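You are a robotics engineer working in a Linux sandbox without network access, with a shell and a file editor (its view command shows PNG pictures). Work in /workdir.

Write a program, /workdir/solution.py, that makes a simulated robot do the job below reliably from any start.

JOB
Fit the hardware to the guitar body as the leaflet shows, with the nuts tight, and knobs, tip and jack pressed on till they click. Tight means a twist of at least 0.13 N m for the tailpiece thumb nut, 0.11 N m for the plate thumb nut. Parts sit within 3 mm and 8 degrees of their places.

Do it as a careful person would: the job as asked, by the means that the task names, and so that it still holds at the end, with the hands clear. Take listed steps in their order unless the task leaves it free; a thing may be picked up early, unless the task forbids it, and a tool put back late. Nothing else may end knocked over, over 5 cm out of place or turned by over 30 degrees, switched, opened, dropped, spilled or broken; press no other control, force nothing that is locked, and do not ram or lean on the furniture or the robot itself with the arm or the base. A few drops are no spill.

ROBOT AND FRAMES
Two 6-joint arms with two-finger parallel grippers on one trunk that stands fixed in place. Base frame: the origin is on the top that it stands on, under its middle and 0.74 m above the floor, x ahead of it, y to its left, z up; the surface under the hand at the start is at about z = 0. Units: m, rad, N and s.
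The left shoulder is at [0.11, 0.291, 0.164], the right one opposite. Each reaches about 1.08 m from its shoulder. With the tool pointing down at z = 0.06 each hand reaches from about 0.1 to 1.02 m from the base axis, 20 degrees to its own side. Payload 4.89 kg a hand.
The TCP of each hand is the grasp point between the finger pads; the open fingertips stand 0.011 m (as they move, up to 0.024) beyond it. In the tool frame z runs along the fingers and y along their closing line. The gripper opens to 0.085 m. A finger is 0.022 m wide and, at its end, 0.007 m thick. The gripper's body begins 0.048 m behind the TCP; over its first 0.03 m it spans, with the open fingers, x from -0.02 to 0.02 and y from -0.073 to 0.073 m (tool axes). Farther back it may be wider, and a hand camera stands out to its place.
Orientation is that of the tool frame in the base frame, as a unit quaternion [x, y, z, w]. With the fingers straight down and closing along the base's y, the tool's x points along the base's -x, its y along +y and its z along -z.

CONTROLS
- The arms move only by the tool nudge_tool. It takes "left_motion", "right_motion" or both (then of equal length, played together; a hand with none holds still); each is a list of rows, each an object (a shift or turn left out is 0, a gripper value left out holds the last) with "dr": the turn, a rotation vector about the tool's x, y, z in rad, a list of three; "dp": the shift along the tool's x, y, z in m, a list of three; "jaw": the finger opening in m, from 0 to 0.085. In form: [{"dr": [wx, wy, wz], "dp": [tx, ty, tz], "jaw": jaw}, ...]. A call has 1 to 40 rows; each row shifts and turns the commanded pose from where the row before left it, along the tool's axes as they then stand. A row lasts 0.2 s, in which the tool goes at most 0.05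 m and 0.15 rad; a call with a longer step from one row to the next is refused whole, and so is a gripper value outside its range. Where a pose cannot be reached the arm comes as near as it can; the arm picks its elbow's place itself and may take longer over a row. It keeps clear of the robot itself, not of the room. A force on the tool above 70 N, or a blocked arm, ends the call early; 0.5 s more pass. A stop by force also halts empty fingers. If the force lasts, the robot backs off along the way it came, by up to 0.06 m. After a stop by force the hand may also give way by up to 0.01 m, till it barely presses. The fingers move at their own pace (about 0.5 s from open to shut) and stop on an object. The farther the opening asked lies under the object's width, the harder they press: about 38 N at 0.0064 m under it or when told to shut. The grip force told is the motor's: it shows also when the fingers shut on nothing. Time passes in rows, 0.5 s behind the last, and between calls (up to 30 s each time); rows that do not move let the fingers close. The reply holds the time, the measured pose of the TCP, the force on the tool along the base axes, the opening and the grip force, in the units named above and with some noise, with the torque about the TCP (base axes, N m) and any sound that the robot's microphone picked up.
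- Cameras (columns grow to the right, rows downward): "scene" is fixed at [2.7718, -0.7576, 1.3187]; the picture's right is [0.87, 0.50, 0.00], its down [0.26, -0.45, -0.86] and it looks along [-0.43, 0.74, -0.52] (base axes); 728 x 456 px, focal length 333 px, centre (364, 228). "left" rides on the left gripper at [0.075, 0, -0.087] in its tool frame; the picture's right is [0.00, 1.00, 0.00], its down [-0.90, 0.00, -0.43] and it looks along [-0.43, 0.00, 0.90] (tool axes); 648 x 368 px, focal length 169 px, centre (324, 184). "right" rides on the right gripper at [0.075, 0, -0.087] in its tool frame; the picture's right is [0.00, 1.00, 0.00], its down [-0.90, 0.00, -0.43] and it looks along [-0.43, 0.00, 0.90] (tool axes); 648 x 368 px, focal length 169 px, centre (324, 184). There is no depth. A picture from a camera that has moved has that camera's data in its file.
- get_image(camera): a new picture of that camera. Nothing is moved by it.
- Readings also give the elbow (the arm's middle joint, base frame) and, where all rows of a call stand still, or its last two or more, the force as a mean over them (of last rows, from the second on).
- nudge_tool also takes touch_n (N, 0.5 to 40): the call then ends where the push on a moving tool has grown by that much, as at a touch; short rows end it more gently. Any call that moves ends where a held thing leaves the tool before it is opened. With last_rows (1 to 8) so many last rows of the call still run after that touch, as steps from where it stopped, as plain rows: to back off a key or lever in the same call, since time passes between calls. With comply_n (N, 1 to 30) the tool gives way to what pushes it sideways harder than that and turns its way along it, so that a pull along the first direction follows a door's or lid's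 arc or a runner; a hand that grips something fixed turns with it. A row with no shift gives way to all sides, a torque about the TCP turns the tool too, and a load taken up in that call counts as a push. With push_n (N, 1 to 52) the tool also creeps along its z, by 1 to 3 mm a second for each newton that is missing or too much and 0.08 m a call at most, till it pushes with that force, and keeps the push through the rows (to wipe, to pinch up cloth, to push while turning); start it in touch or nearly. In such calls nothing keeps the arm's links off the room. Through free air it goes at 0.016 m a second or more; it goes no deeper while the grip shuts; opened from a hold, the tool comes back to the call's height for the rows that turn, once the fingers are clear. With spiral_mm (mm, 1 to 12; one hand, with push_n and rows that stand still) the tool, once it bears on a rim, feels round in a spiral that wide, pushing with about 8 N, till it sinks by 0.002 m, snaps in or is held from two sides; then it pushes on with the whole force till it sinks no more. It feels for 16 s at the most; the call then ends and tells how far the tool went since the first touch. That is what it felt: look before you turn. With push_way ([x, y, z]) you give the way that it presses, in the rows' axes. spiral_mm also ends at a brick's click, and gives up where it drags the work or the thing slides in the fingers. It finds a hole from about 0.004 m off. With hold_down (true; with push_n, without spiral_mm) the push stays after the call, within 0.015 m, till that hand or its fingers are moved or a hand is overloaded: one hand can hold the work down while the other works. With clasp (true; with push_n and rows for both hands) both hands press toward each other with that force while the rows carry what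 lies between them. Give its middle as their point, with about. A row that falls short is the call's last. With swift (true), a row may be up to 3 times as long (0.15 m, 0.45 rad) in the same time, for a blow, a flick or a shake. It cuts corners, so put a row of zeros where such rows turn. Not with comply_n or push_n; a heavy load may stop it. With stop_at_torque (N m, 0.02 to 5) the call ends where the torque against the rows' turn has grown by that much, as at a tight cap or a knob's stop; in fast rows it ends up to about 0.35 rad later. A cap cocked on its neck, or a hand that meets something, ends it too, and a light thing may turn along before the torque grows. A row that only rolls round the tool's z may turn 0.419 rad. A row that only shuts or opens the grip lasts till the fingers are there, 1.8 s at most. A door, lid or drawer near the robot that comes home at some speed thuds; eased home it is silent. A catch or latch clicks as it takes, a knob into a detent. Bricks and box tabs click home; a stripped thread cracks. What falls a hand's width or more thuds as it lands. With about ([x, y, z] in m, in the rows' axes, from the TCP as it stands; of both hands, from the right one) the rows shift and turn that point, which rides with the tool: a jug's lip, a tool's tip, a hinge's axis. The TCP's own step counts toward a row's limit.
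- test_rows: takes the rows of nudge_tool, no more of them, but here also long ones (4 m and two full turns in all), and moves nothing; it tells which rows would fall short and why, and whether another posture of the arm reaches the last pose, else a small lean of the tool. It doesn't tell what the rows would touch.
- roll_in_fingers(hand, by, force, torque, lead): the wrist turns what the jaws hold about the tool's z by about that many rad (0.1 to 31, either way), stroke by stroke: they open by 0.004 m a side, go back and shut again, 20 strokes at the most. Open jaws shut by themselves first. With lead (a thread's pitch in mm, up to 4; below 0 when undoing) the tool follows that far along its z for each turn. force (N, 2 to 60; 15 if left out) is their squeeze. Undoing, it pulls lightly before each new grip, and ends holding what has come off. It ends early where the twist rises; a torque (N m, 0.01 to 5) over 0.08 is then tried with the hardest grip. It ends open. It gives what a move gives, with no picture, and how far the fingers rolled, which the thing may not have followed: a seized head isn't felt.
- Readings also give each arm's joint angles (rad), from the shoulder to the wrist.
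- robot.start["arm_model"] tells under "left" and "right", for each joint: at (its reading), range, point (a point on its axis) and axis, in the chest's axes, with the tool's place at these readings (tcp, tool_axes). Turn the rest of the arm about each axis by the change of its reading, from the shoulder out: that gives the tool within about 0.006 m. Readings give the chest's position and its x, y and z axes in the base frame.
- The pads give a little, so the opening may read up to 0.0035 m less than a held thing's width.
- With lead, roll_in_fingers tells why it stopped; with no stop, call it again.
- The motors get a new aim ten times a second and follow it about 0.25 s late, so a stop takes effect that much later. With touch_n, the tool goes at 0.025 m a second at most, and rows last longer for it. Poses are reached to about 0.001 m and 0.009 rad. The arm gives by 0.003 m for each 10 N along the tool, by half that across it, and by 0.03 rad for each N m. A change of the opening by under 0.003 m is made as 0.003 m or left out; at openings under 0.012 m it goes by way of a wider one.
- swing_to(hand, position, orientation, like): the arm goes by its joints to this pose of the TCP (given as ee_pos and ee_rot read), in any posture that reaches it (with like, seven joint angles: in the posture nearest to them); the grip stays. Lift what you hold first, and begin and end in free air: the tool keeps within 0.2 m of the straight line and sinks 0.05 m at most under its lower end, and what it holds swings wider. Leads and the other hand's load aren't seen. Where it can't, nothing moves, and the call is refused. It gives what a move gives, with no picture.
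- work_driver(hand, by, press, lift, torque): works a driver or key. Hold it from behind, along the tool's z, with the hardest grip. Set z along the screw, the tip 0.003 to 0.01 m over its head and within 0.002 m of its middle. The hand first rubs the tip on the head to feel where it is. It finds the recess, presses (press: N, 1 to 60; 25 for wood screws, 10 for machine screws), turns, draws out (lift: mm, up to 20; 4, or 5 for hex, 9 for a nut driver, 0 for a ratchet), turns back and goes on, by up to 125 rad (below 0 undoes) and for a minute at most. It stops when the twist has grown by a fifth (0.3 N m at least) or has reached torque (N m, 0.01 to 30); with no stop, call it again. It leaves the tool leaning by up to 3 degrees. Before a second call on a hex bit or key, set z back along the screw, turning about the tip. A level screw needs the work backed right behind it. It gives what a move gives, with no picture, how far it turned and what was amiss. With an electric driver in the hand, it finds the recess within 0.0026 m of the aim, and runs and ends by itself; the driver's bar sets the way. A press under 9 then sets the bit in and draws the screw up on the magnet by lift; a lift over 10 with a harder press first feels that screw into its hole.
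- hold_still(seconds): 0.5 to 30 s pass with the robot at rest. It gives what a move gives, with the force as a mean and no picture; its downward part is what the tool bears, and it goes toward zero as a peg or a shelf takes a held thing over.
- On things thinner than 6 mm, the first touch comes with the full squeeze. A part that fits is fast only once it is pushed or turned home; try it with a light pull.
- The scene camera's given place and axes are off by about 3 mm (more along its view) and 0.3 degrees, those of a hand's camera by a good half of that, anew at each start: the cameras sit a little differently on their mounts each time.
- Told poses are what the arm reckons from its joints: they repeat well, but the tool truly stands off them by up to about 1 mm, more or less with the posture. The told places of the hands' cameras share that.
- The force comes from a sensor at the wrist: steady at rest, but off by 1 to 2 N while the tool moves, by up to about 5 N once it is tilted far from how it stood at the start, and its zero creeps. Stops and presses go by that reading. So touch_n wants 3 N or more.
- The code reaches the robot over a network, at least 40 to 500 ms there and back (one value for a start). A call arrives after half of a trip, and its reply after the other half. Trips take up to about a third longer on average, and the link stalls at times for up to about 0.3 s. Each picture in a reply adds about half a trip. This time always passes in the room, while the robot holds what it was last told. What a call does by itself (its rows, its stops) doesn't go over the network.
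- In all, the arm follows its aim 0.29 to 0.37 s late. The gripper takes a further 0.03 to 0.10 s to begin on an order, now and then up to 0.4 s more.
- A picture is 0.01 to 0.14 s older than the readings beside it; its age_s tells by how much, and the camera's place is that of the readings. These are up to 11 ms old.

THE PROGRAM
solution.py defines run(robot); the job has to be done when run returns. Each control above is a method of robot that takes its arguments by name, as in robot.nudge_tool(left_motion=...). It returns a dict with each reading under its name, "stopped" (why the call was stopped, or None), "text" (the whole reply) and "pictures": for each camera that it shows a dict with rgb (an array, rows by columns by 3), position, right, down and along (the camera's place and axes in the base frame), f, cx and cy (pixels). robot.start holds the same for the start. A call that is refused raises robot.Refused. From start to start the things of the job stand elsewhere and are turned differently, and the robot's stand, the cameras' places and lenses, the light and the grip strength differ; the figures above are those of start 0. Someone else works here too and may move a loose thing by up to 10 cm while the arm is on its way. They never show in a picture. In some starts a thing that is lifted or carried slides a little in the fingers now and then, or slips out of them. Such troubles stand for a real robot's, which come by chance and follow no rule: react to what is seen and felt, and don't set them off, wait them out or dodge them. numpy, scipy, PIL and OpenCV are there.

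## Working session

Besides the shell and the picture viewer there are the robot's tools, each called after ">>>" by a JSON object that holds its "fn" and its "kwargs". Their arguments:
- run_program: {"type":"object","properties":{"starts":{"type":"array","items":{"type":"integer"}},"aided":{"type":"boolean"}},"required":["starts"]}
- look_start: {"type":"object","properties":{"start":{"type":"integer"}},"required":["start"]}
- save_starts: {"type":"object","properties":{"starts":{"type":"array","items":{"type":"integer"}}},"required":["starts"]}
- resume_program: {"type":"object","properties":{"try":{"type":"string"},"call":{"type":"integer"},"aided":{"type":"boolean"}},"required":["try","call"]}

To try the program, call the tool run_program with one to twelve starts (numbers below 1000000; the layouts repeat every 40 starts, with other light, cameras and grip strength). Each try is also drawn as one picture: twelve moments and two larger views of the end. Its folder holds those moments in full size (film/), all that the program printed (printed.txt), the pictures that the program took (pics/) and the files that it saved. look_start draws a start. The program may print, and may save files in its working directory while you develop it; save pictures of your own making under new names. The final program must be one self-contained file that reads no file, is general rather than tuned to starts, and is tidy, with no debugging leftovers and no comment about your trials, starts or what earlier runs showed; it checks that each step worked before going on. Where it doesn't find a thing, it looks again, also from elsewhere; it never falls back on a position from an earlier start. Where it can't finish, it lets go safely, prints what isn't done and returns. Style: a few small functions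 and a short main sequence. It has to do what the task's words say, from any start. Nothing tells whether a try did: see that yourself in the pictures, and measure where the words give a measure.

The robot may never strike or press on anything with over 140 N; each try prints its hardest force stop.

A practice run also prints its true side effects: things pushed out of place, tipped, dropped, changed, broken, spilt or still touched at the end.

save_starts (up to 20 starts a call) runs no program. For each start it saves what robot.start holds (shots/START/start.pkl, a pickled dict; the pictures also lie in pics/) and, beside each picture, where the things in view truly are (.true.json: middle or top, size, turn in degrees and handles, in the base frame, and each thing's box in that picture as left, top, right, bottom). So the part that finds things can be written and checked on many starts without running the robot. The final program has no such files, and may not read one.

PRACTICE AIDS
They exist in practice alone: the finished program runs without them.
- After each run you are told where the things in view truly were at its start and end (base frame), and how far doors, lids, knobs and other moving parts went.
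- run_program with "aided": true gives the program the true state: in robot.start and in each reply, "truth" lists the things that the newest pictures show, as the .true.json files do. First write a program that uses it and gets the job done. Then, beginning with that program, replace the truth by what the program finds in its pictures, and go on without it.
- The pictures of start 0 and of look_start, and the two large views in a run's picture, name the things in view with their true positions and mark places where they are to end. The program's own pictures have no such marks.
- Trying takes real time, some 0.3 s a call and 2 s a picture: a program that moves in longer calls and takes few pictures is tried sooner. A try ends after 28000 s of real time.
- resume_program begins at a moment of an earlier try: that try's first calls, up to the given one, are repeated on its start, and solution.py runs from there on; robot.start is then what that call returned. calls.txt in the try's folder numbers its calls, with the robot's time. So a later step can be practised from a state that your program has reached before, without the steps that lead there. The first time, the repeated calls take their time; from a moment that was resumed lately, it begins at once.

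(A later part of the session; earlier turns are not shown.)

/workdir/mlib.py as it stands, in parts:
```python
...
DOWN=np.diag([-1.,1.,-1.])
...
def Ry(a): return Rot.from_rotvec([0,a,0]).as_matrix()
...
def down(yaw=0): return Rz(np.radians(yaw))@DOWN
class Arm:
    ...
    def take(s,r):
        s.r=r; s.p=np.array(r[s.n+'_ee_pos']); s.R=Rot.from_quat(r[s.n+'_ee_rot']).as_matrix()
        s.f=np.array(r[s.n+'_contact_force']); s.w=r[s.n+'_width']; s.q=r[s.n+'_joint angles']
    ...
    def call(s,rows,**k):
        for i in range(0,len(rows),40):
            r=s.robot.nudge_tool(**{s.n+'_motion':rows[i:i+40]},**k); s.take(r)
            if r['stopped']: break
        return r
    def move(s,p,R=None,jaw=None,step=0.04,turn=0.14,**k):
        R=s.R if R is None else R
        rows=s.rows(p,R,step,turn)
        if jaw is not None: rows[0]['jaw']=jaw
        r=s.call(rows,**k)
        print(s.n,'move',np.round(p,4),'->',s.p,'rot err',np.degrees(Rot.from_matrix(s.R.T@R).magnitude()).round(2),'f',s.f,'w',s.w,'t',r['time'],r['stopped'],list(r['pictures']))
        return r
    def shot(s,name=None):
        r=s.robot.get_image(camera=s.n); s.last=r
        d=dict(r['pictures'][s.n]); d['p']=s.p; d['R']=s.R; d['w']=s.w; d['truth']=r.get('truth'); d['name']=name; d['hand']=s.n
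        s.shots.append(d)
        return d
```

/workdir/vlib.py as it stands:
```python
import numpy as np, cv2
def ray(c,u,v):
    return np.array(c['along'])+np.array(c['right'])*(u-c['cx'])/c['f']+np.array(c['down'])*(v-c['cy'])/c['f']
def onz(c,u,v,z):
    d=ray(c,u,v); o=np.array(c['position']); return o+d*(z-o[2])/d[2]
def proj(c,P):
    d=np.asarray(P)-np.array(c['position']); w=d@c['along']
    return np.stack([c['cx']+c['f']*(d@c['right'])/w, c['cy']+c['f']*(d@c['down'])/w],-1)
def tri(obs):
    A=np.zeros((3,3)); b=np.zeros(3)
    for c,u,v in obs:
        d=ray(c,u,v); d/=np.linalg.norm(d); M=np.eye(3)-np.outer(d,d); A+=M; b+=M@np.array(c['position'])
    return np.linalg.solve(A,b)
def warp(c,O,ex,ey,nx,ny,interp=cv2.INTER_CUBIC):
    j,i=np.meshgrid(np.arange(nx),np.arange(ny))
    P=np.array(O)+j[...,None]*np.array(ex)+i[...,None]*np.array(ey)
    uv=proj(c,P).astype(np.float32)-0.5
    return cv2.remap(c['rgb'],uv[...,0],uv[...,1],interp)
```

>>> {"fn": "run_program", "kwargs": {"starts": [0]}}

```text
start 0: the program ran to its end; ended at 31 s after 27 calls; force stops 0; side effects: none; picture: runs/006_start0/film.png
truly, at the start (base frame, m): bare guitar body middle [0.562, 0.27, 0.034], turned 90.0 degrees; cream pickup middle [0.733, -0.029, 0.023], turned 180.0 degrees; pickup ring middle [0.535, -0.037, 0.013], turned 179.0 degrees; black pickup middle [0.623, -0.038, 0.023], turned 179.0 degrees; pickup ring middle [0.449, -0.035, 0.013], turned 179.0 degrees; guitar bridge middle [0.718, -0.131, 0.016], turned -102.0 degrees; tailpiece middle [0.529, -0.118, 0.016], turned -84.0 degrees; control plate middle [0.57, 0.558, 0.024], turned -180.0 degrees; tailpiece thumb nut middle [0.704, 0.591, 0.015], turned 14.0 degrees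; tailpiece thumb nut middle [0.725, 0.633, 0.015], turned 3.0 degrees; barrel jack middle [0.444, 0.713, 0.02], turned 175.0 degrees; plate thumb nut middle [0.597, 0.622, 0.014], turned 90.0 degrees; plate thumb nut middle [0.563, 0.696, 0.014], turned -145.0 degrees; guitar knob middle [0.558, 0.607, 0.018], turned 62.0 degrees; guitar knob middle [0.641, 0.64, 0.018], turned 74.0 degrees; guitar knob middle [0.496, 0.634, 0.018], turned -9.0 degrees
truly, at the end (base frame, m): bare guitar body middle [0.562, 0.27, 0.034], turned 90.0 degrees; cream pickup middle [0.733, -0.029, 0.023], turned 180.0 degrees; pickup ring middle [0.535, -0.037, 0.013], turned 179.0 degrees; black pickup middle [0.623, -0.038, 0.023], turned 179.0 degrees; pickup ring middle [0.449, -0.035, 0.013], turned 179.0 degrees; guitar bridge middle [0.718, -0.131, 0.016], turned -102.0 degrees; tailpiece middle [0.529, -0.118, 0.016], turned -84.0 degrees; control plate middle [0.57, 0.558, 0.024], turned -180.0 degrees; guitar leaflet middle [0.242, 0.193, 0.133], turned 89.0 degrees; green band t-shirt middle [0.411, -0.344, 0.046], its own corners (two of the hem, then the upper outer ends) [[0.313, -0.301, 0.002], [0.345, -0.32, 0.001], [0.315, -0.384, 0.03], [0.315, -0.369, 0.004]], the middle of its top edge [0.47, -0.365, 0.079], 13% lying open; green parts board middle [0.57, -0.073, 0.005], turned 89.0 degrees; brown mailer front wall middle [0.536, 0.17, -0.178], turned to 0.0 degrees (shut 90.0, open 0.0); patch bay middle [0.51, -0.3, -0.156], turned 90.0 degrees
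truly, parts that move: brown mailer front wall turns from 90 (shut) to 0 (open) degrees: 0 at the start, 0 to 0 on the way, 0 at the end
5 0.2402 0.1601] rot err 0.36 f [-0.9  2.2  0. ] w 0.0853 t 12.7 None []
[0.108, 0.206, 0.0, 1.983, 1.058, 1.48, 0.049]
left move [0.272 0.14  0.16 ] -> [0.2724 0.1392 0.1601] rot err 0.36 f [-1.2  2.2  0.1] w 0.0853 t 14.5 None []
[0.311, 0.305, 0.0, 1.855, 1.042, 1.285, 0.134]
left move [0.272 0.04  0.16 ] -> [0.2727 0.0397 0.1602] rot err 0.36 f [-1.5  2.  -0.4] w 0.0853 t 16.3 None []
[0.487, 0.424, 0.0, 1.681, 1.026, 1.133, 0.225]
left move [0.309 0.04  0.095] -> [0.3093 0.0405 0.0948] rot err 0.49 f [-1.7  1.7  0.1] w 0.0853 t 18.0 None []
[0.459, 0.541, 0.0, 1.672, 1.173, 1.162, 0.225]
left move [0.309 0.14  0.095] -> [0.308  0.1402 0.0947] rot err 0.36 f [-1.6  1.2  0.1] w 0.0853 t 19.9 None []
[0.291, 0.426, 0.0, 1.852, 1.218, 1.309, 0.143]
left move [0.309 0.24  0.095] -> [0.3097 0.2407 0.0952] rot err 0.39 f [-1.3  1.3  0.1] w 0.0853 t 21.7 None []
[0.094, 0.344, 0.0, 1.974, 1.241, 1.482, 0.044]
left move [0.309 0.34  0.095] -> [0.3104 0.3394 0.0953] rot err 0.43 f [-1.1  1.5 -0.1] w 0.0853 t 23.5 None []
[-0.113, 0.297, 0.0, 2.046, 1.262, 1.676, -0.056]
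left move [0.325 0.34  0.07 ] -> [0.3253 0.3401 0.0701] rot err 0.53 f [-1.2  1.5  0. ] w 0.0853 t 25.3 None []
[-0.124, 0.166, 0.0, 2.171, 1.553, 1.663, -0.08]
left move [0.325 0.24  0.07 ] -> [0.3242 0.2398 0.0704] rot err 0.46 f [-1.4  1.5 -0.5] w 0.0853 t 27.1 None []
[0.106, 0.222, 0.0, 2.096, 1.536, 1.499, 0.068]
left move [0.325 0.14  0.07 ] -> [0.3257 0.1395 0.0706] rot err 0.12 f [-1.3  1.5 -0.1] w 0.0853 t 29.0 None []
[0.309, 0.318, 0.0, 1.969, 1.525, 1.353, 0.22]
left move [0.325 0.04  0.07 ] -> [0.3246 0.0403 0.0701] rot err 0.12 f [-1.3  1.4 -0.1] w 0.0853 t 31.0 None []
[0.482, 0.435, 0.0, 1.803, 1.513, 1.236, 0.354]
time: 31.0
left_ee_pos: [0.3246, 0.0403, 0.0701]
left_ee_rot: [0.0, 0.924, -0.001, -0.383]
left_contact_force: [-1.3, 1.4, -0.1]
left_torque: [-0.17, -0.15, 0.18]
left_width: 0.0853
left_grip_force: 0.0
left_joint angles: [0.482, 0.435, 0.0, 1.803, 1.513, 1.236, 0.354]
left_elbow: [0.215, 0.3312, 0.5498]
right_ee_pos: [0.5005, -0.2994, 0.2997]
right_ee_rot: [0.0, 1.0, 0.0, 0.0]
right_contact_force: [0.1, -0.1, 0.1]
right_torque: [0.01, 0.04, 0.01]
right_width: 0.0853
right_grip_force: 0.0
right_joint angles: [-0.03, -0.126, 0.0, 1.808, 1.682, 1.571, -0.031]
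right_elbow: [0.0069, -0.4111, 0.5861]
left joints allow a turn about the tool's z of: [3.316, -2.618]
chest position: [-0.0, -0.0002, 0.1639]
chest axes: [[1.0, -0.0001, 0.0], [0.0001, 1.0, 0.0], [0.0, 0.0, 1.0]]
```

```bash
cd /workdir; python3 -c "
from vlib import *
import pickle
s=pickle.load(open('runs/006_start0/shots.pkl','rb'))
O=np.array([0.1801,-0.0218,0.2628]); ex=np.array([0.1893,0.4007,0.2617])-O; ey=np.array([0.3325,-0.02,0])-O
ex=np.array([0.006,0.4225,0])
W,H=2000,1440
out=np.zeros((H,W,3),np.uint8); best=np.zeros((H,W))
j,i=np.meshgrid(np.arange(W),np.arange(H)); P=O+j[...,None]*ex/W+i[...,None]*ey/H
n=np.cross(ex,ey); n/=np.linalg.norm(n)
for c in s:
    uv=proj(c,P); d=P-c['position']; w=d@c['along']
    sc=np.abs(d@n)/w**3*((uv[...,1]>3)&(uv[...,1]<200)&(uv[...,0]>3)&(uv[...,0]<645))*(w>0)
    sc=np.abs(d@n)/np.linalg.norm(d,axis=-1)**3*((uv[...,1]>3)&(uv[...,1]<200)&(uv[...,0]>3)&(uv[...,0]<645))*(w>0)
    im=warp(c,O,ex/W,ey/H,W,H); m=sc>best; out[m]=im[m]; best[m]=sc[m]
out=np.clip(out*1.35,0,255).astype(np.uint8)
cv2.imwrite('dev/leaflet.png',out[:,:,::-1])
"
```

```text
(no output)
```

View /workdir/dev/leaflet.png

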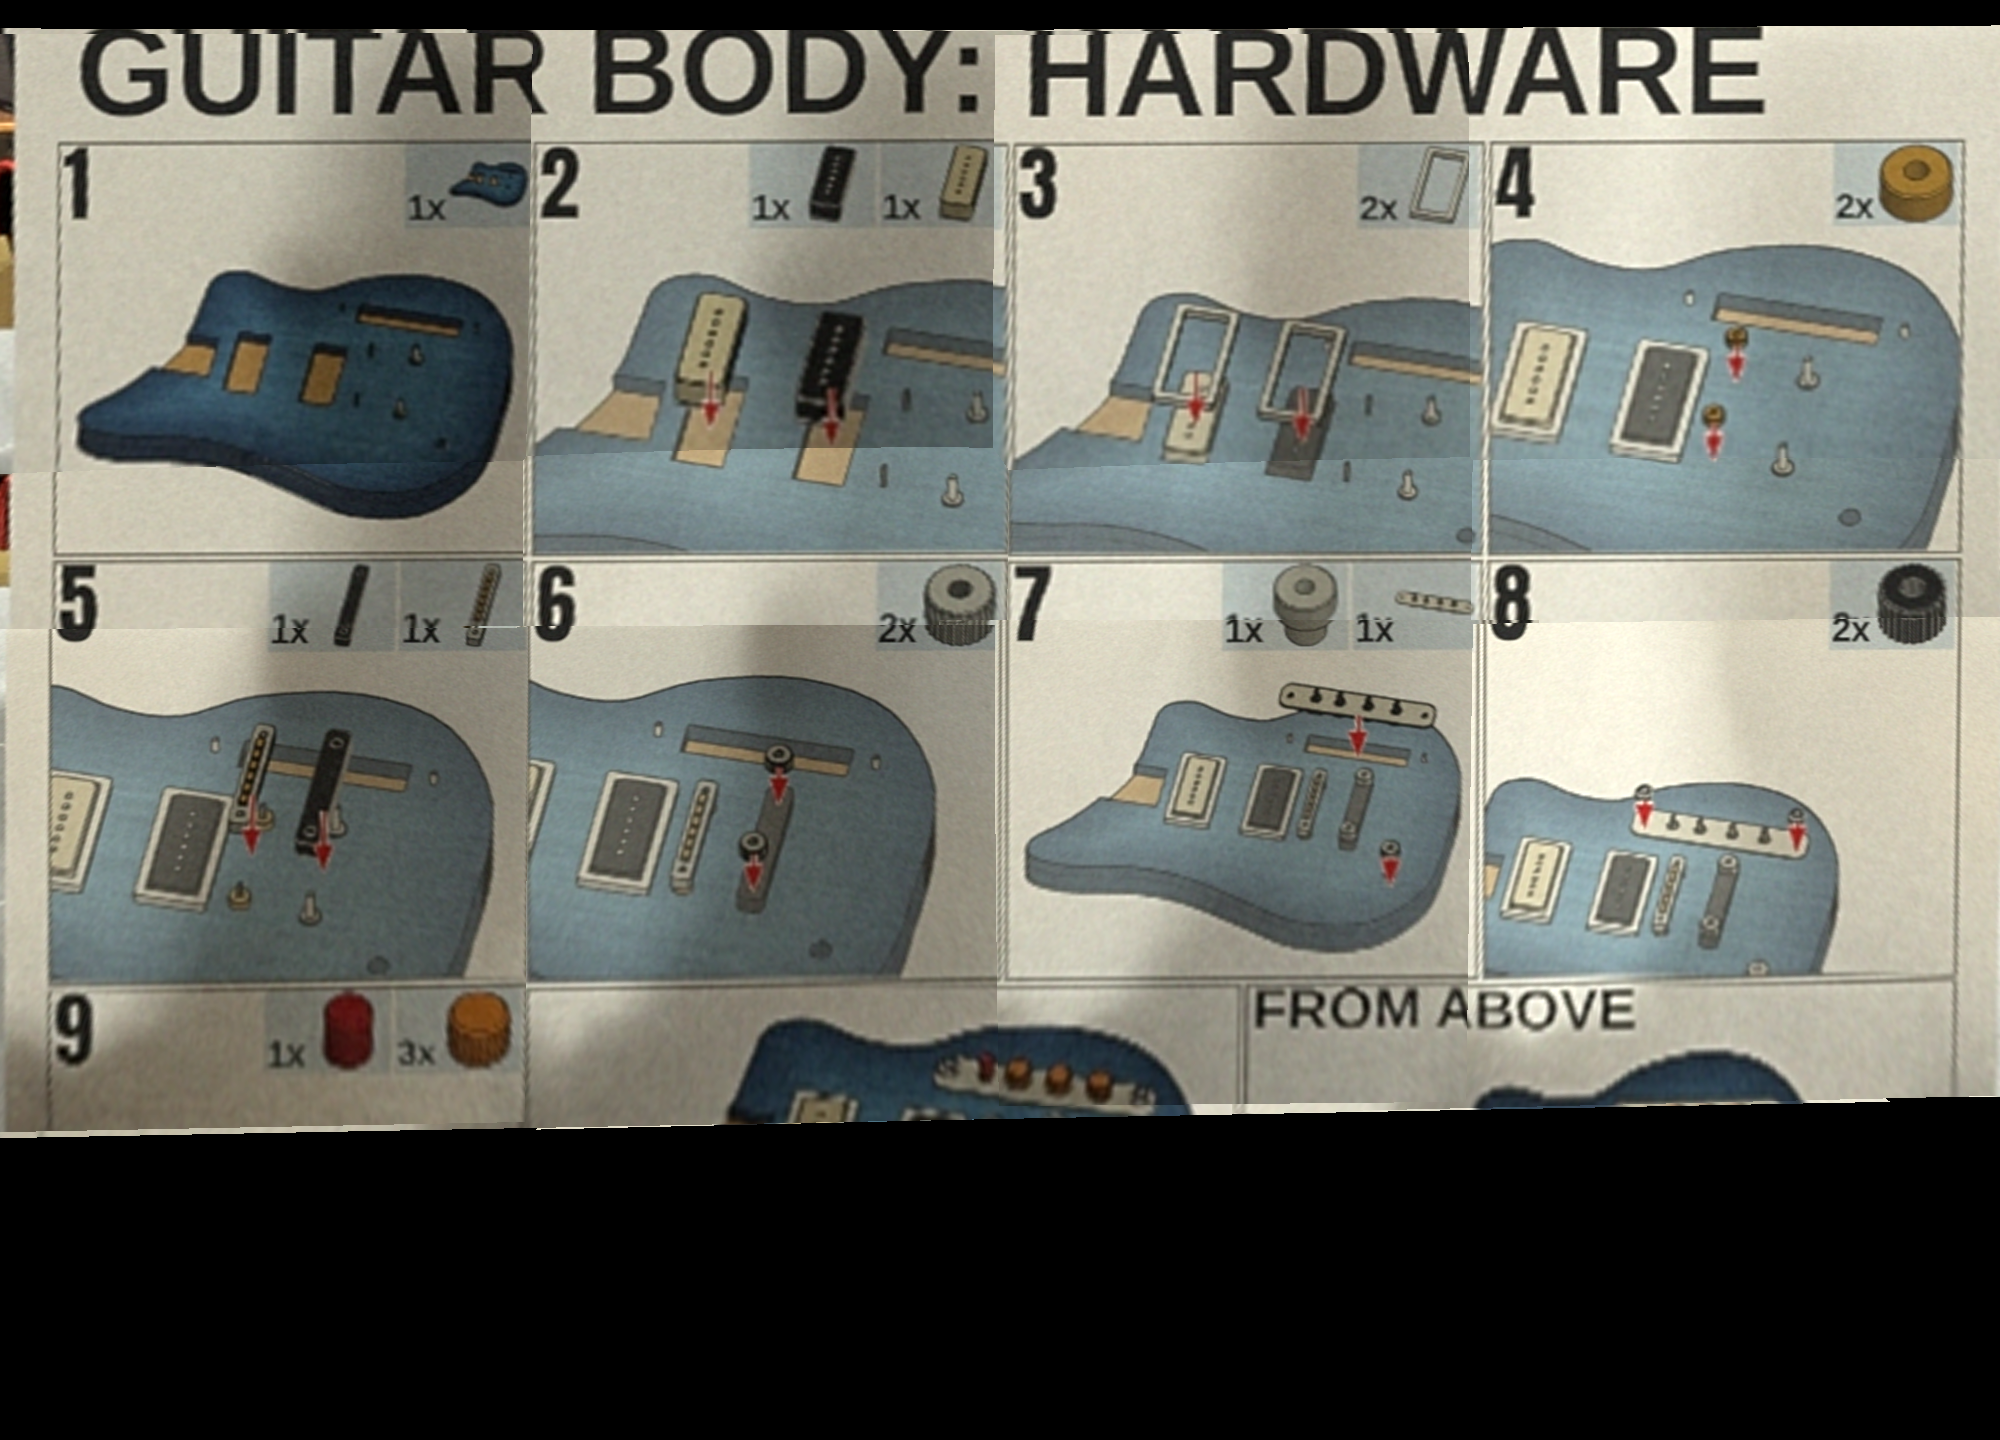

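```bash
cd /workdir; cat > solution.py <<'E'
import sys; sys.path.insert(0,'/workdir')
from mlib import *
import os
def run(robot):
    L=Arm(robot,'left'); R=Arm(robot,'right')
    R.move([0.5,-0.3,0.3],down(0))
    L.move([0.55,0.35,0.36],down(0))
    Rl=Ry(np.radians(15))@down(0)
    L.move([0.42,0.33,0.2],Rl)
    for y in (0.32,0.18,0.04):
        L.move([0.365,y,0.075],Rl); L.shot('leaf')
    L.move([0.45,0.1,0.15],down(0))
    for x,y in ((0.6,0.12),(0.62,0.22),(0.62,0.33),(0.68,0.40),(0.53,0.40),(0.53,0.30)):
        L.move([x,y,0.10],down(0)); L.shot('body')
    L.move([0.60,0.28,0.22],down(0)); L.shot('body')
    L.move([0.55,0.6,0.15],down(0)); L.shot('brown')
    for x,y in ((0.5,0.69),(0.56,0.60),(0.64,0.58),(0.66,0.66),(0.76,0.64)):
        L.move([x,y,0.06],down(0)); L.shot('brown')
    L.move([0.6,0.6,0.2],down(0))
    R.move([0.62,-0.07,0.15],down(0)); R.shot('green')
    for x,y in ((0.53,-0.05),(0.59,-0.1),(0.68,-0.04),(0.78,-0.08)):
        R.move([x,y,0.06],down(0)); R.shot('green')
    pickle.dump(L.shots+R.shots,open('shots.pkl','wb'))
E
```

```text
(no output)
```

>>> {"fn": "run_program", "kwargs": {"starts": [0], "aided": true}}

```text
start 0: the program ran to its end; ended at 56 s after 47 calls; force stops 0; side effects: none; picture: runs/007_start0/film.png
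truly, at the start (base frame, m): bare guitar body middle [0.562, 0.27, 0.034], turned 90.0 degrees; cream pickup middle [0.733, -0.029, 0.023], turned 180.0 degrees; pickup ring middle [0.535, -0.037, 0.013], turned 179.0 degrees; black pickup middle [0.623, -0.038, 0.023], turned 179.0 degrees; pickup ring middle [0.449, -0.035, 0.013], turned 179.0 degrees; guitar bridge middle [0.718, -0.131, 0.016], turned -102.0 degrees; tailpiece middle [0.529, -0.118, 0.016], turned -84.0 degrees; control plate middle [0.57, 0.558, 0.024], turned -180.0 degrees; tailpiece thumb nut middle [0.704, 0.591, 0.015], turned 14.0 degrees; tailpiece thumb nut middle [0.725, 0.633, 0.015], turned 3.0 degrees; barrel jack middle [0.444, 0.713, 0.02], turned 175.0 degrees; plate thumb nut middle [0.597, 0.622, 0.014], turned 90.0 degrees; plate thumb nut middle [0.563, 0.696, 0.014], turned -145.0 degrees; guitar knob middle [0.558, 0.607, 0.018], turned 62.0 degrees; guitar knob middle [0.641, 0.64, 0.018], turned 74.0 degrees; guitar knob middle [0.496, 0.634, 0.018], turned -9.0 degrees
truly, at the end (base frame, m): bare guitar body middle [0.567, 0.27, 0.034], turned 89.0 degrees; cream pickup middle [0.733, -0.029, 0.023], turned 180.0 degrees; black pickup middle [0.63, -0.101, 0.023], turned 179.0 degrees; pickup ring middle [0.449, -0.035, 0.013], turned 179.0 degrees; guitar bridge middle [0.718, -0.131, 0.016], turned -102.0 degrees; tailpiece middle [0.529, -0.118, 0.016], turned -84.0 degrees; control plate middle [0.57, 0.558, 0.024], turned -180.0 degrees; bridge collar middle [0.689, 0.65, 0.013], turned -84.0 degrees; bridge collar middle [0.723, 0.697, 0.013], turned -172.0 degrees; tailpiece thumb nut middle [0.704, 0.591, 0.015], turned 14.0 degrees; tailpiece thumb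 nut middle [0.725, 0.633, 0.015], turned 3.0 degrees; guitar knob middle [0.641, 0.64, 0.018], turned 74.0 degrees; brown parts board middle [0.57, 0.62, 0.005], turned 90.0 degrees; green parts board middle [0.57, -0.073, 0.005], turned 89.0 degrees; patch bay middle [0.51, -0.3, -0.156], turned 90.0 degrees; brown mailer front wall middle [0.536, 0.17, -0.178], turned to 0.0 degrees (shut 90.0, open 0.0)
truly, parts that move: brown mailer front wall turns from 90 (shut) to 0 (open) degrees: 0 at the start, 0 to 0 on the way, 0 at the end
 0.075 ] rot err 0.18 f [-0.5  0.7  0. ] w 0.0853 t 9.9 None []
left move [0.365 0.18  0.075] -> [0.3644 0.1798 0.0752] rot err 0.18 f [-0.1  0.5 -0.4] w 0.0853 t 11.9 None []
left move [0.365 0.04  0.075] -> [0.365  0.0391 0.0752] rot err 0.33 f [-0.6  1.2  0. ] w 0.0853 t 13.9 None []
left move [0.45 0.1  0.15] -> [0.4507 0.1019 0.1499] rot err 0.57 f [-0.5  0.5 -0.3] w 0.0853 t 16.1 None []
left move [0.6  0.12 0.1 ] -> [0.5992 0.1202 0.0993] rot err 0.32 f [-0.1  0.3 -0.5] w 0.0853 t 17.9 None []
left move [0.62 0.22 0.1 ] -> [0.6206 0.2199 0.1005] rot err 0.26 f [-0.2  0.  -0.2] w 0.0853 t 19.7 None []
left move [0.62 0.33 0.1 ] -> [0.6194 0.3298 0.0996] rot err 0.54 f [-0.7 -0.1 -0.4] w 0.0853 t 21.4 None []
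left move [0.68 0.4  0.1 ] -> [0.68   0.3999 0.101 ] rot err 0.38 f [-0.2  0.3 -0.2] w 0.0853 t 23.2 None []
left move [0.53 0.4  0.1 ] -> [0.5293 0.4014 0.0999] rot err 0.43 f [ 0.3  0.1 -0.6] w 0.0853 t 25.2 None []
left move [0.53 0.3  0.1 ] -> [0.5295 0.2994 0.0994] rot err 0.38 f [ 0.   0.5 -0.6] w 0.0853 t 27.0 None []
left move [0.6  0.28 0.22] -> [0.6005 0.2802 0.2205] rot err 0.36 f [-0.2  0.  -0.4] w 0.0853 t 29.2 None []
left move [0.55 0.6  0.15] -> [0.5502 0.5995 0.1491] rot err 0.28 f [-0.1 -0.3 -0.3] w 0.0853 t 32.2 None []
left move [0.5  0.69 0.06] -> [0.4994 0.6901 0.0599] rot err 0.43 f [ 0.3  0.1 -0.8] w 0.0853 t 34.2 None []
left move [0.56 0.6  0.06] -> [0.5599 0.5995 0.0597] rot err 0.38 f [-0.8  0.6 -0.4] w 0.0853 t 36.1 None []
left move [0.64 0.58 0.06] -> [0.6396 0.5805 0.0597] rot err 0.28 f [-0.5  0.4 -0.8] w 0.0853 t 38.8 None []
left move [0.66 0.66 0.06] -> [0.6598 0.6593 0.0604] rot err 0.34 f [ 0.1  0.7 -0.4] w 0.0853 t 41.4 None []
left move [0.76 0.64 0.06] -> [0.7603 0.6397 0.0616] rot err 0.51 f [-0.4  0.6 -0.5] w 0.0853 t 43.2 None []
left move [0.6 0.6 0.2] -> [0.5994 0.6002 0.1976] rot err 0.28 f [ 0.1  0.2 -0.5] w 0.0853 t 45.6 None []
right move [ 0.62 -0.07  0.15] -> [ 0.6202 -0.0702  0.1495] rot err 0.34 f [-0.4 -0.4  0. ] w 0.0853 t 48.0 None []
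right move [ 0.53 -0.05  0.06] -> [ 0.5301 -0.0498  0.0601] rot err 0.11 f [-0.6  0.   0.2] w 0.0853 t 50.1 None []
right move [ 0.59 -0.1   0.06] -> [ 0.5903 -0.1001  0.0594] rot err 0.36 f [-0.4  0.   0.4] w 0.0853 t 51.7 None []
right move [ 0.68 -0.04  0.06] -> [ 0.6796 -0.0398  0.0603] rot err 0.34 f [-0.7 -0.3 -0.1] w 0.0853 t 53.5 None []
right move [ 0.78 -0.08  0.06] -> [ 0.7802 -0.0803  0.0597] rot err 0.26 f [-0.3 -0.5  0.3] w 0.0853 t 55.3 None []
```

```bash
cd /workdir; cat > dev/show.py <<'E'
import pickle,cv2,numpy as np,sys
s=pickle.load(open(sys.argv[1],'rb')); idx=eval(sys.argv[2]); k=float(sys.argv[3]); cols=int(sys.argv[4])
crop=eval(sys.argv[5]) if len(sys.argv)>5 else (0,648,0,260)
ims=[]
for i in idx:
    im=cv2.resize(s[i]['rgb'][crop[2]:crop[3],crop[0]:crop[1],::-1],None,fx=k,fy=k,interpolation=cv2.INTER_CUBIC)
    cv2.putText(im,f"{i} {s[i].get('name')}",(5,20),0,0.6,(0,255,255),2); ims.append(im)
while len(ims)%cols: ims.append(ims[0]*0)
cv2.imwrite('dev/v.png',np.vstack([np.hstack(ims[i:i+cols]) for i in range(0,len(ims),cols)]))
E
python3 dev/show.py runs/007_start0/shots.pkl "range(0,10)" 1.5 2; python3 -c "
import pickle
s=pickle.load(open('runs/007_start0/shots.pkl','rb'))
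for i,c in enumerate(s): print(i,[(t['centre'],t['yaw']) for t in c['truth'] if t['name'] in('bare guitar body','black pickup')])"
```

```text
0 [([0.562, 0.27, 0.034], 90.0), ([0.623, -0.038, 0.023], 179.0)]
1 [([0.562, 0.27, 0.034], 90.0), ([0.623, -0.038, 0.023], 179.0)]
2 [([0.562, 0.27, 0.034], 90.0), ([0.623, -0.038, 0.023], 179.0)]
3 [([0.562, 0.27, 0.034], 90.0), ([0.623, -0.038, 0.023], 179.0)]
4 [([0.562, 0.27, 0.034], 90.0), ([0.623, -0.038, 0.023], 179.0)]
5 [([0.562, 0.27, 0.034], 90.0), ([0.623, -0.038, 0.023], 179.0)]
6 [([0.562, 0.27, 0.034], 90.0), ([0.623, -0.038, 0.023], 179.0)]
7 [([0.562, 0.27, 0.034], 90.0), ([0.623, -0.038, 0.023], 179.0)]
8 [([0.562, 0.27, 0.034], 90.0), ([0.623, -0.038, 0.023], 179.0)]
9 [([0.562, 0.27, 0.034], 90.0), ([0.623, -0.038, 0.023], 179.0)]
10 [([0.562, 0.27, 0.034], 90.0), ([0.623, -0.038, 0.023], 179.0)]
11 [([0.562, 0.27, 0.034], 90.0), ([0.623, -0.038, 0.023], 179.0)]
12 [([0.562, 0.27, 0.034], 90.0), ([0.623, -0.038, 0.023], 179.0)]
13 [([0.562, 0.27, 0.034], 90.0), ([0.623, -0.038, 0.023], 179.0)]
14 [([0.562, 0.27, 0.034], 90.0), ([0.623, -0.038, 0.023], 179.0)]
15 [([0.567, 0.27, 0.034], 89.0), ([0.623, -0.038, 0.023], 179.0)]
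16 [([0.567, 0.27, 0.034], 89.0), ([0.623, -0.038, 0.023], 179.0)]
17 [([0.567, 0.27, 0.034], 89.0), ([0.63, -0.101, 0.023], 179.0)]
18 [([0.567, 0.27, 0.034], 89.0), ([0.63, -0.101, 0.023], 179.0)]
19 [([0.567, 0.27, 0.034], 89.0), ([0.63, -0.101, 0.023], 179.0)]
20 [([0.567, 0.27, 0.034], 89.0), ([0.63, -0.101, 0.023], 179.0)]
```

View /workdir/dev/v.png

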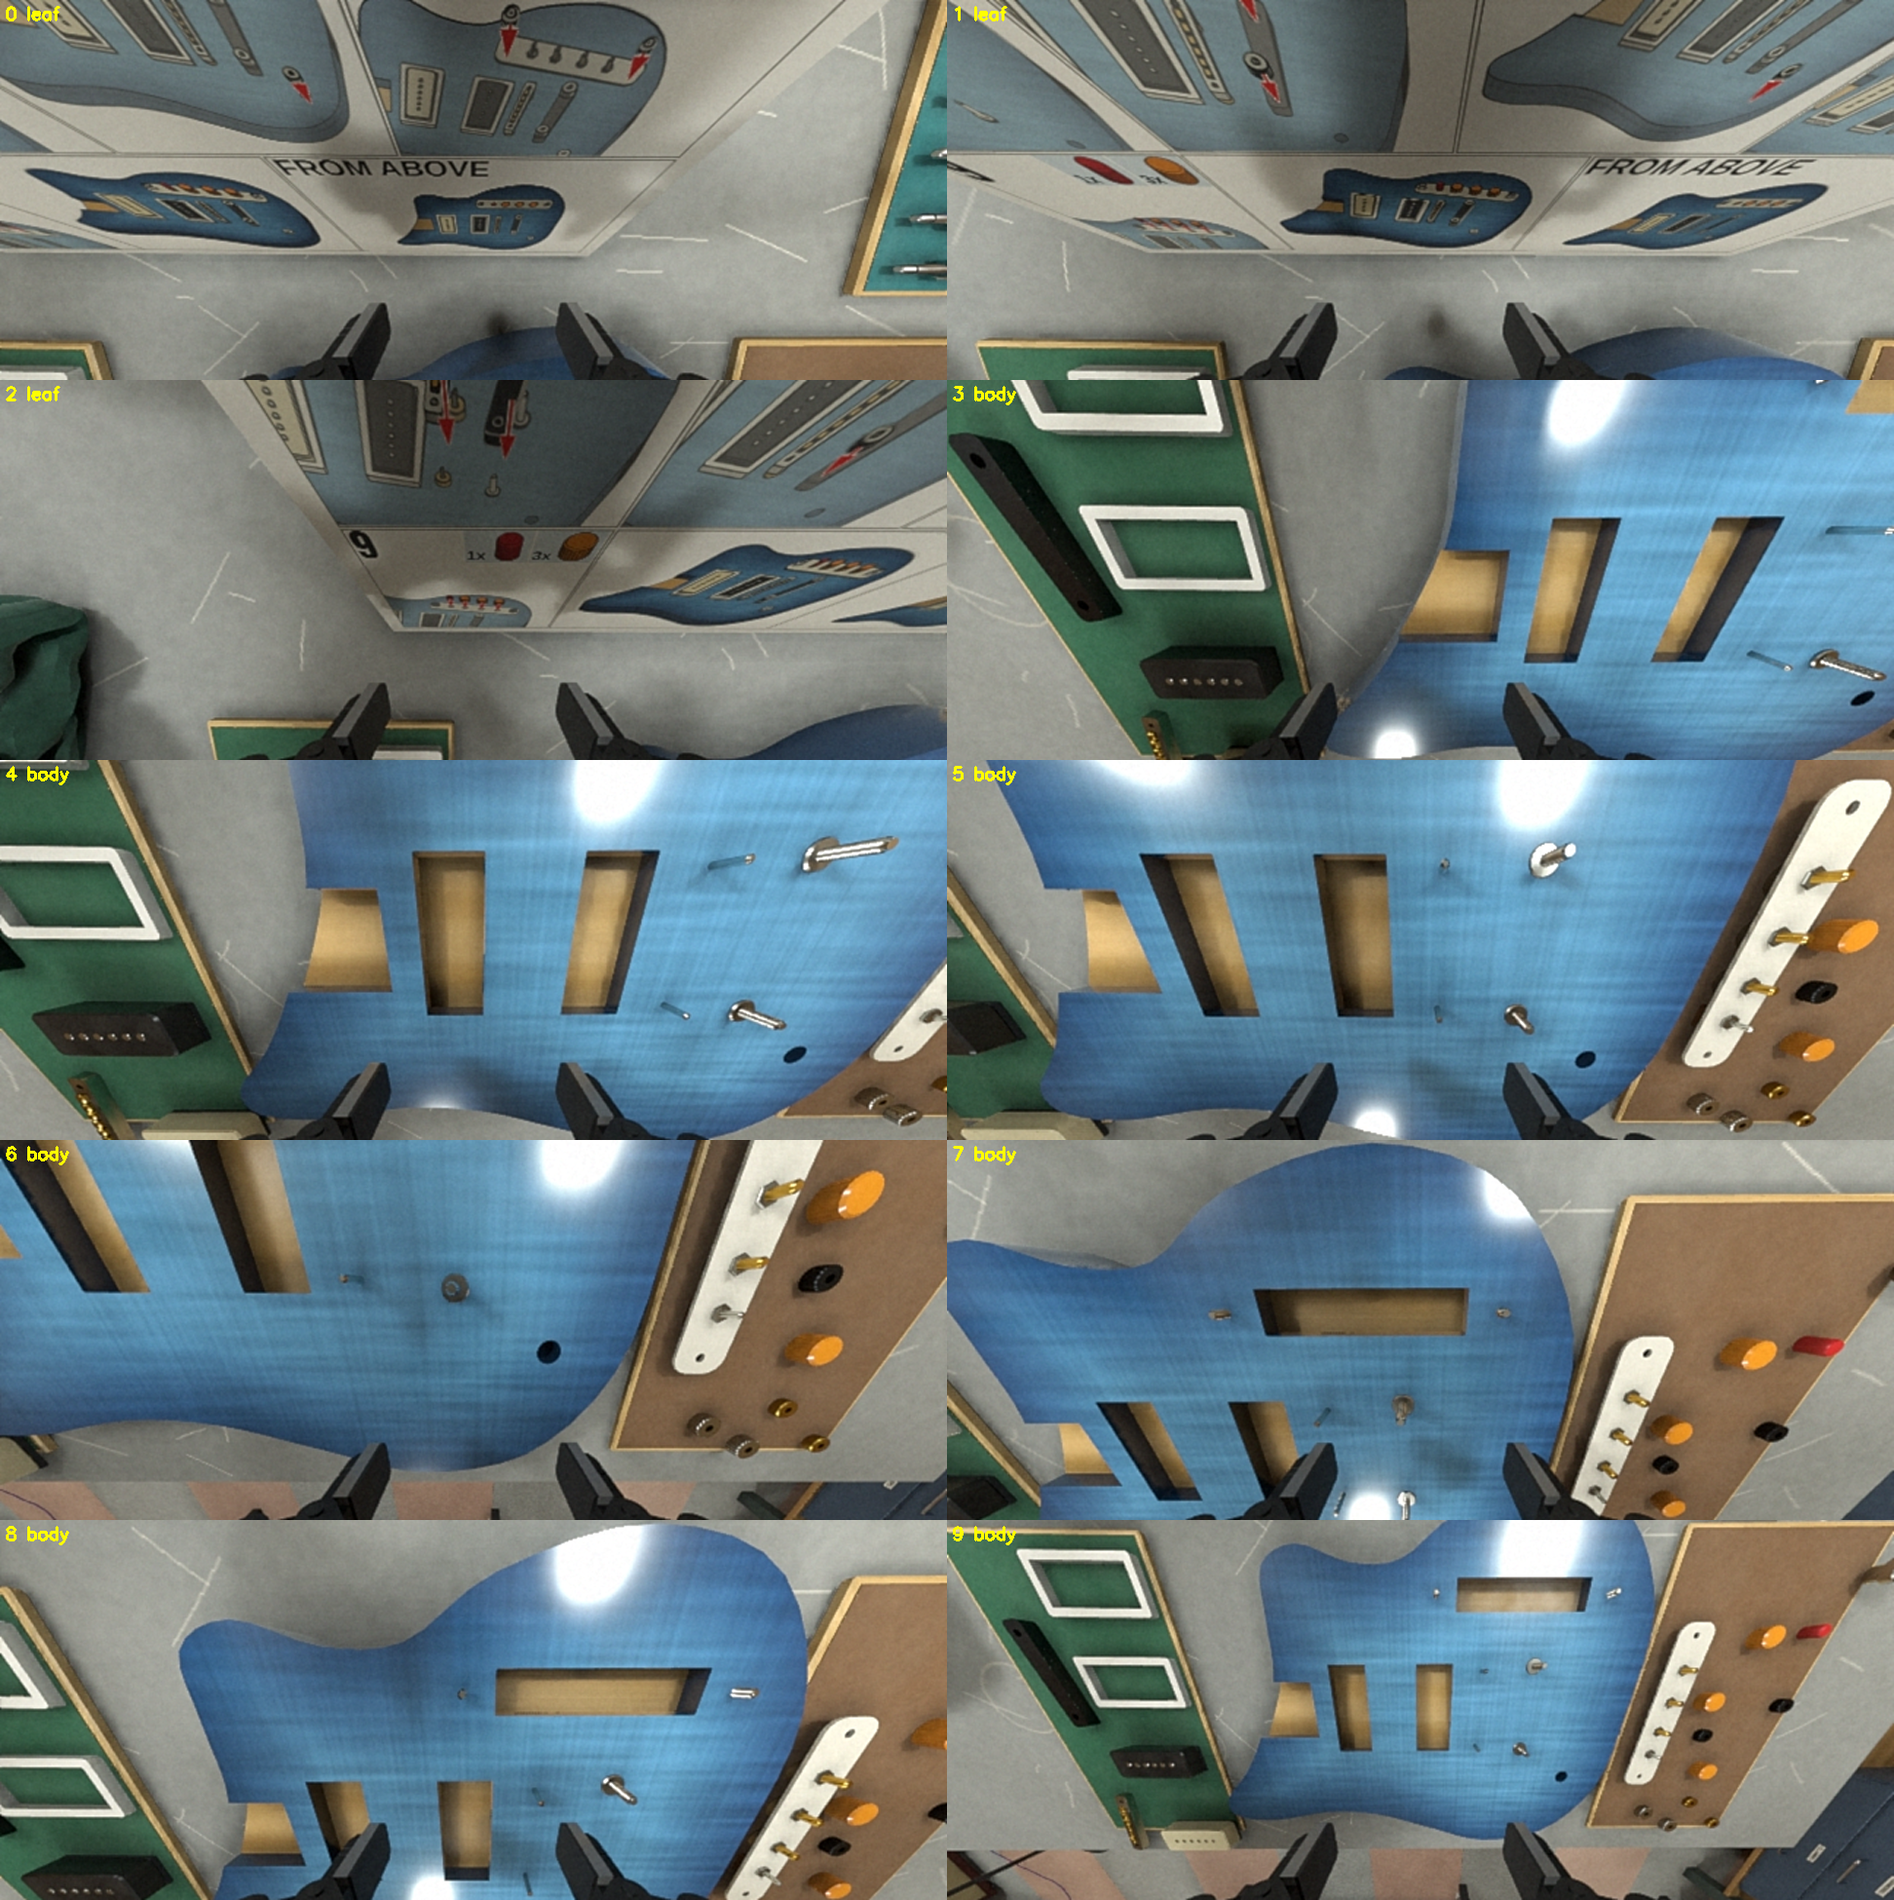

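```bash
cd /workdir; python3 dev/show.py runs/007_start0/shots.pkl "[11,12,13,14,15,17,18,19,20]" 2 3 "(160,490,0,250)"
```

```text
(no output)
```

View /workdir/dev/v.png

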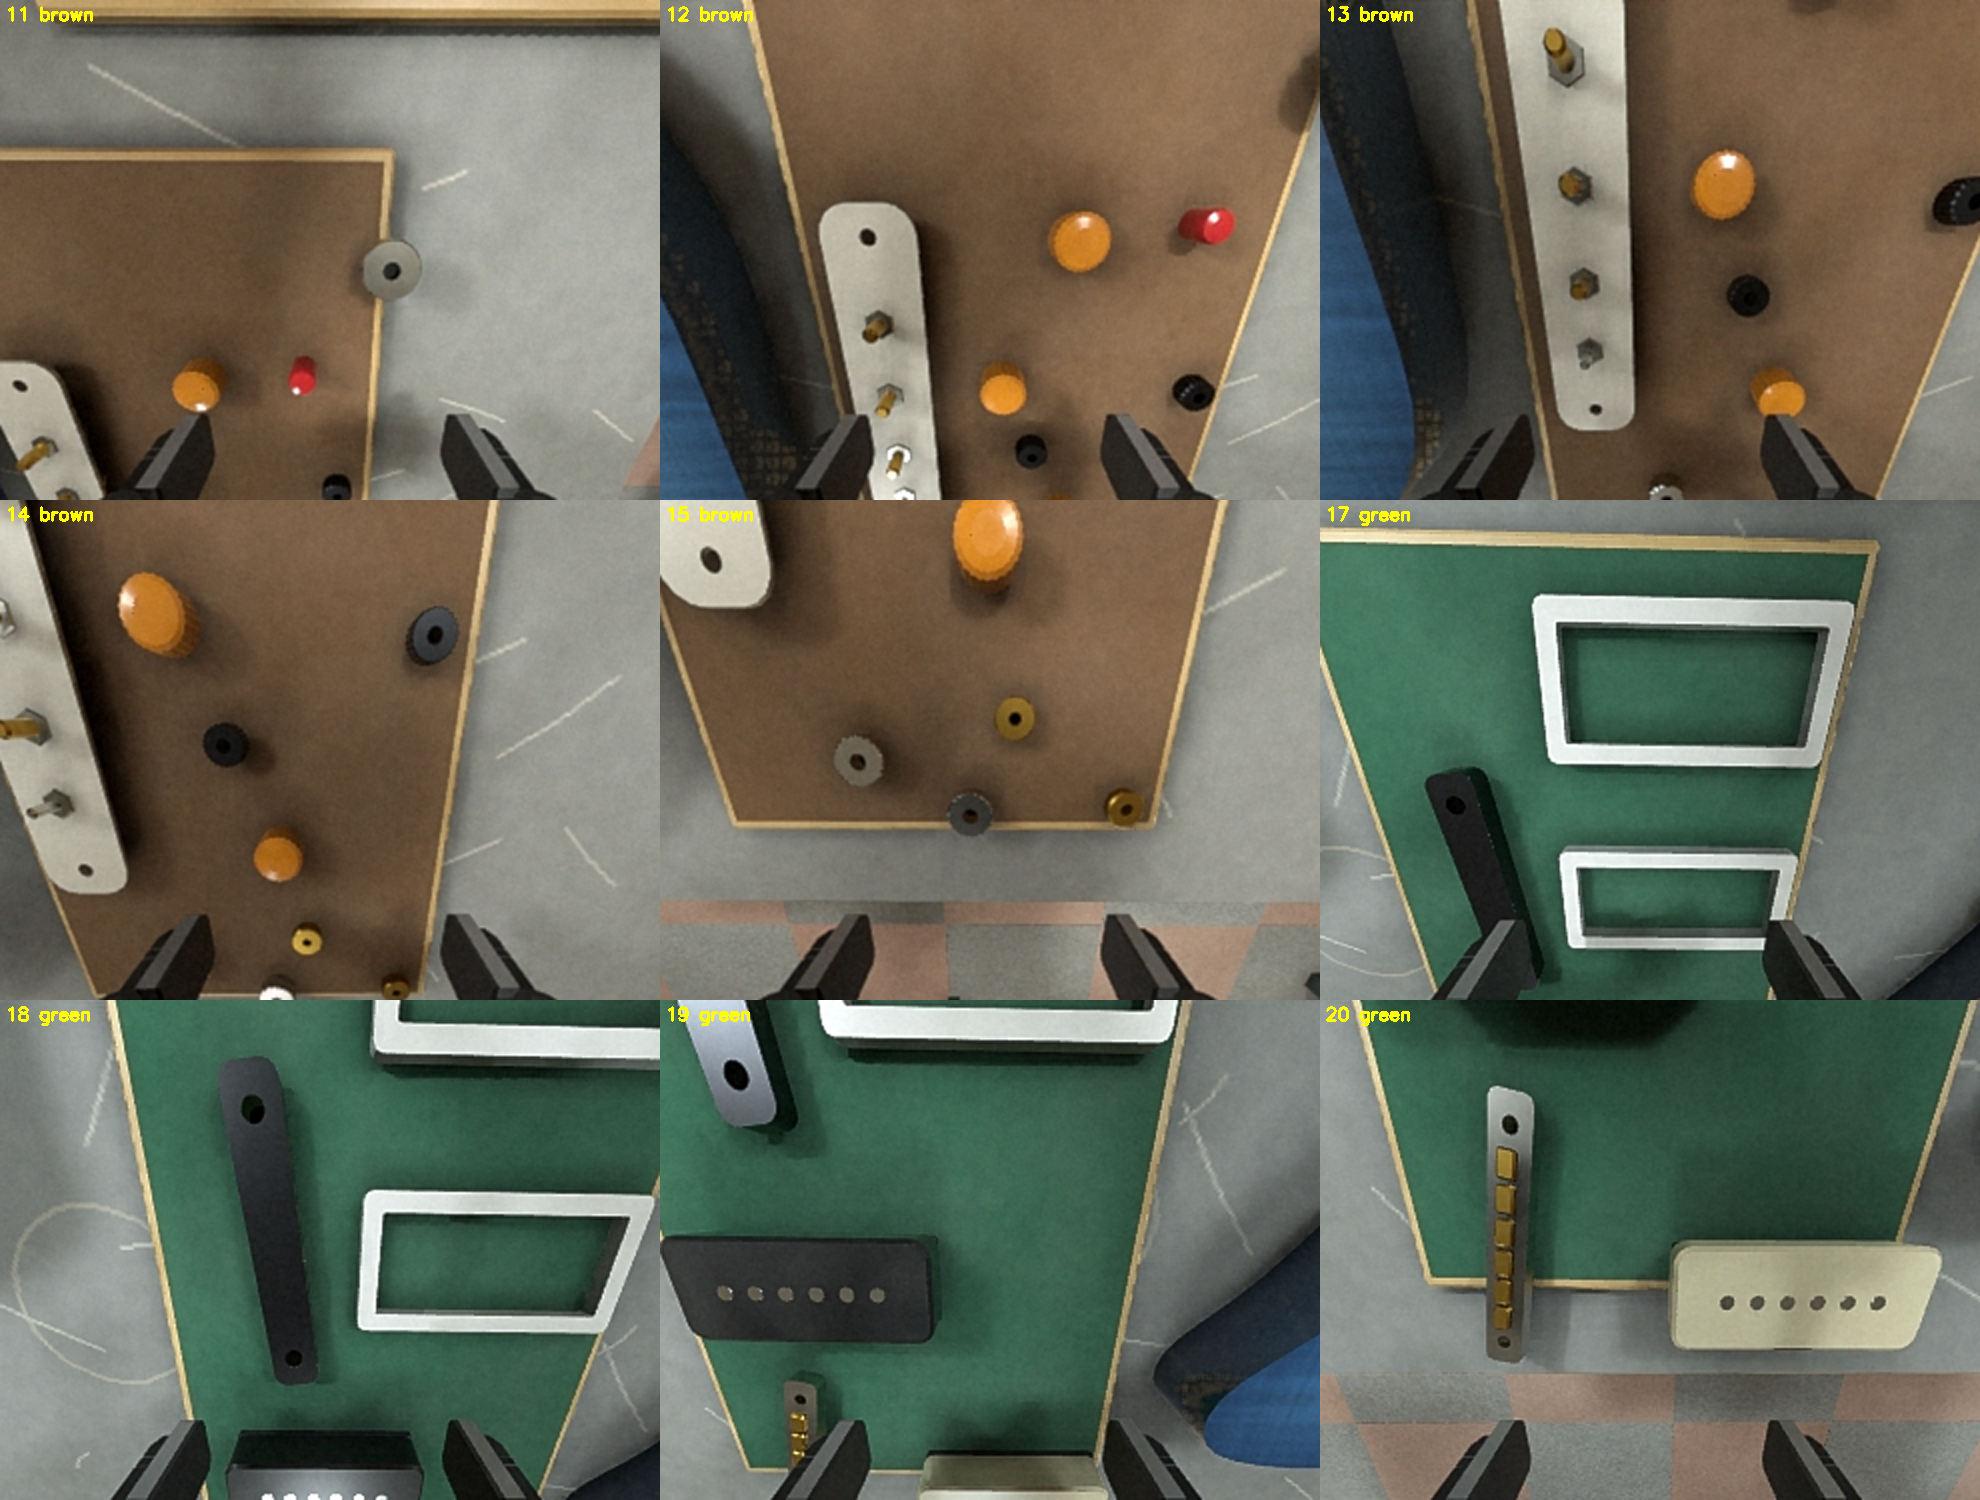

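```bash
cd /workdir
cat > solution.py <<'E'
import sys; sys.path.insert(0,'/workdir')
from mlib import *
import os
def st(L,tag):
    print(tag,L.p,np.round(np.degrees(Rot.from_matrix(L.R@DOWN.T).as_rotvec()),2),L.r['time'],round(time.time()-T0,1))
def run(robot):
    global T0; T0=time.time()
    L=Arm(robot,'left'); R=Arm(robot,'right')
    R.move([0.45,-0.35,0.3],down(0))
    L.move([0.55,0.35,0.36],down(0))
    L.move([0.6,0.33,0.10],down(0)); st(L,'a')
    for i in range(4): L.call([{}]); st(L,'zero')
    L.take(robot.hold_still(seconds=1)); st(L,'hold'); print(L.r['text'])
    for i in range(4): L.call([{'dp':[0.0003,0,0]}]); st(L,'x-0.3')
    for i in range(4): L.call([{'dp':[0,0.0003,0]},{}]); st(L,'y+0.3')
    for i in range(4): L.call([{'dr':[0,0,0.003]},{}]); st(L,'r-0.17')
    for i in range(4): L.call([{'dp':[0,0,0.002]},{}]); st(L,'z-2')
    for i in range(4): L.call([{'dp':[0,0,-0.002]}]); st(L,'z+2')
    for i in range(2): 
        L.call([{'dp':[0,0,-0.02]},{'dp':[0,0.04,0]},{'dp':[0,-0.04,0]},{'dp':[0,0,0.02]}]); st(L,'loop'); L.call([{}]); st(L,'zero')
    L.shot(); st(L,'shot');L.shot(); st(L,'shot')
E
```

```text
(no output)
```

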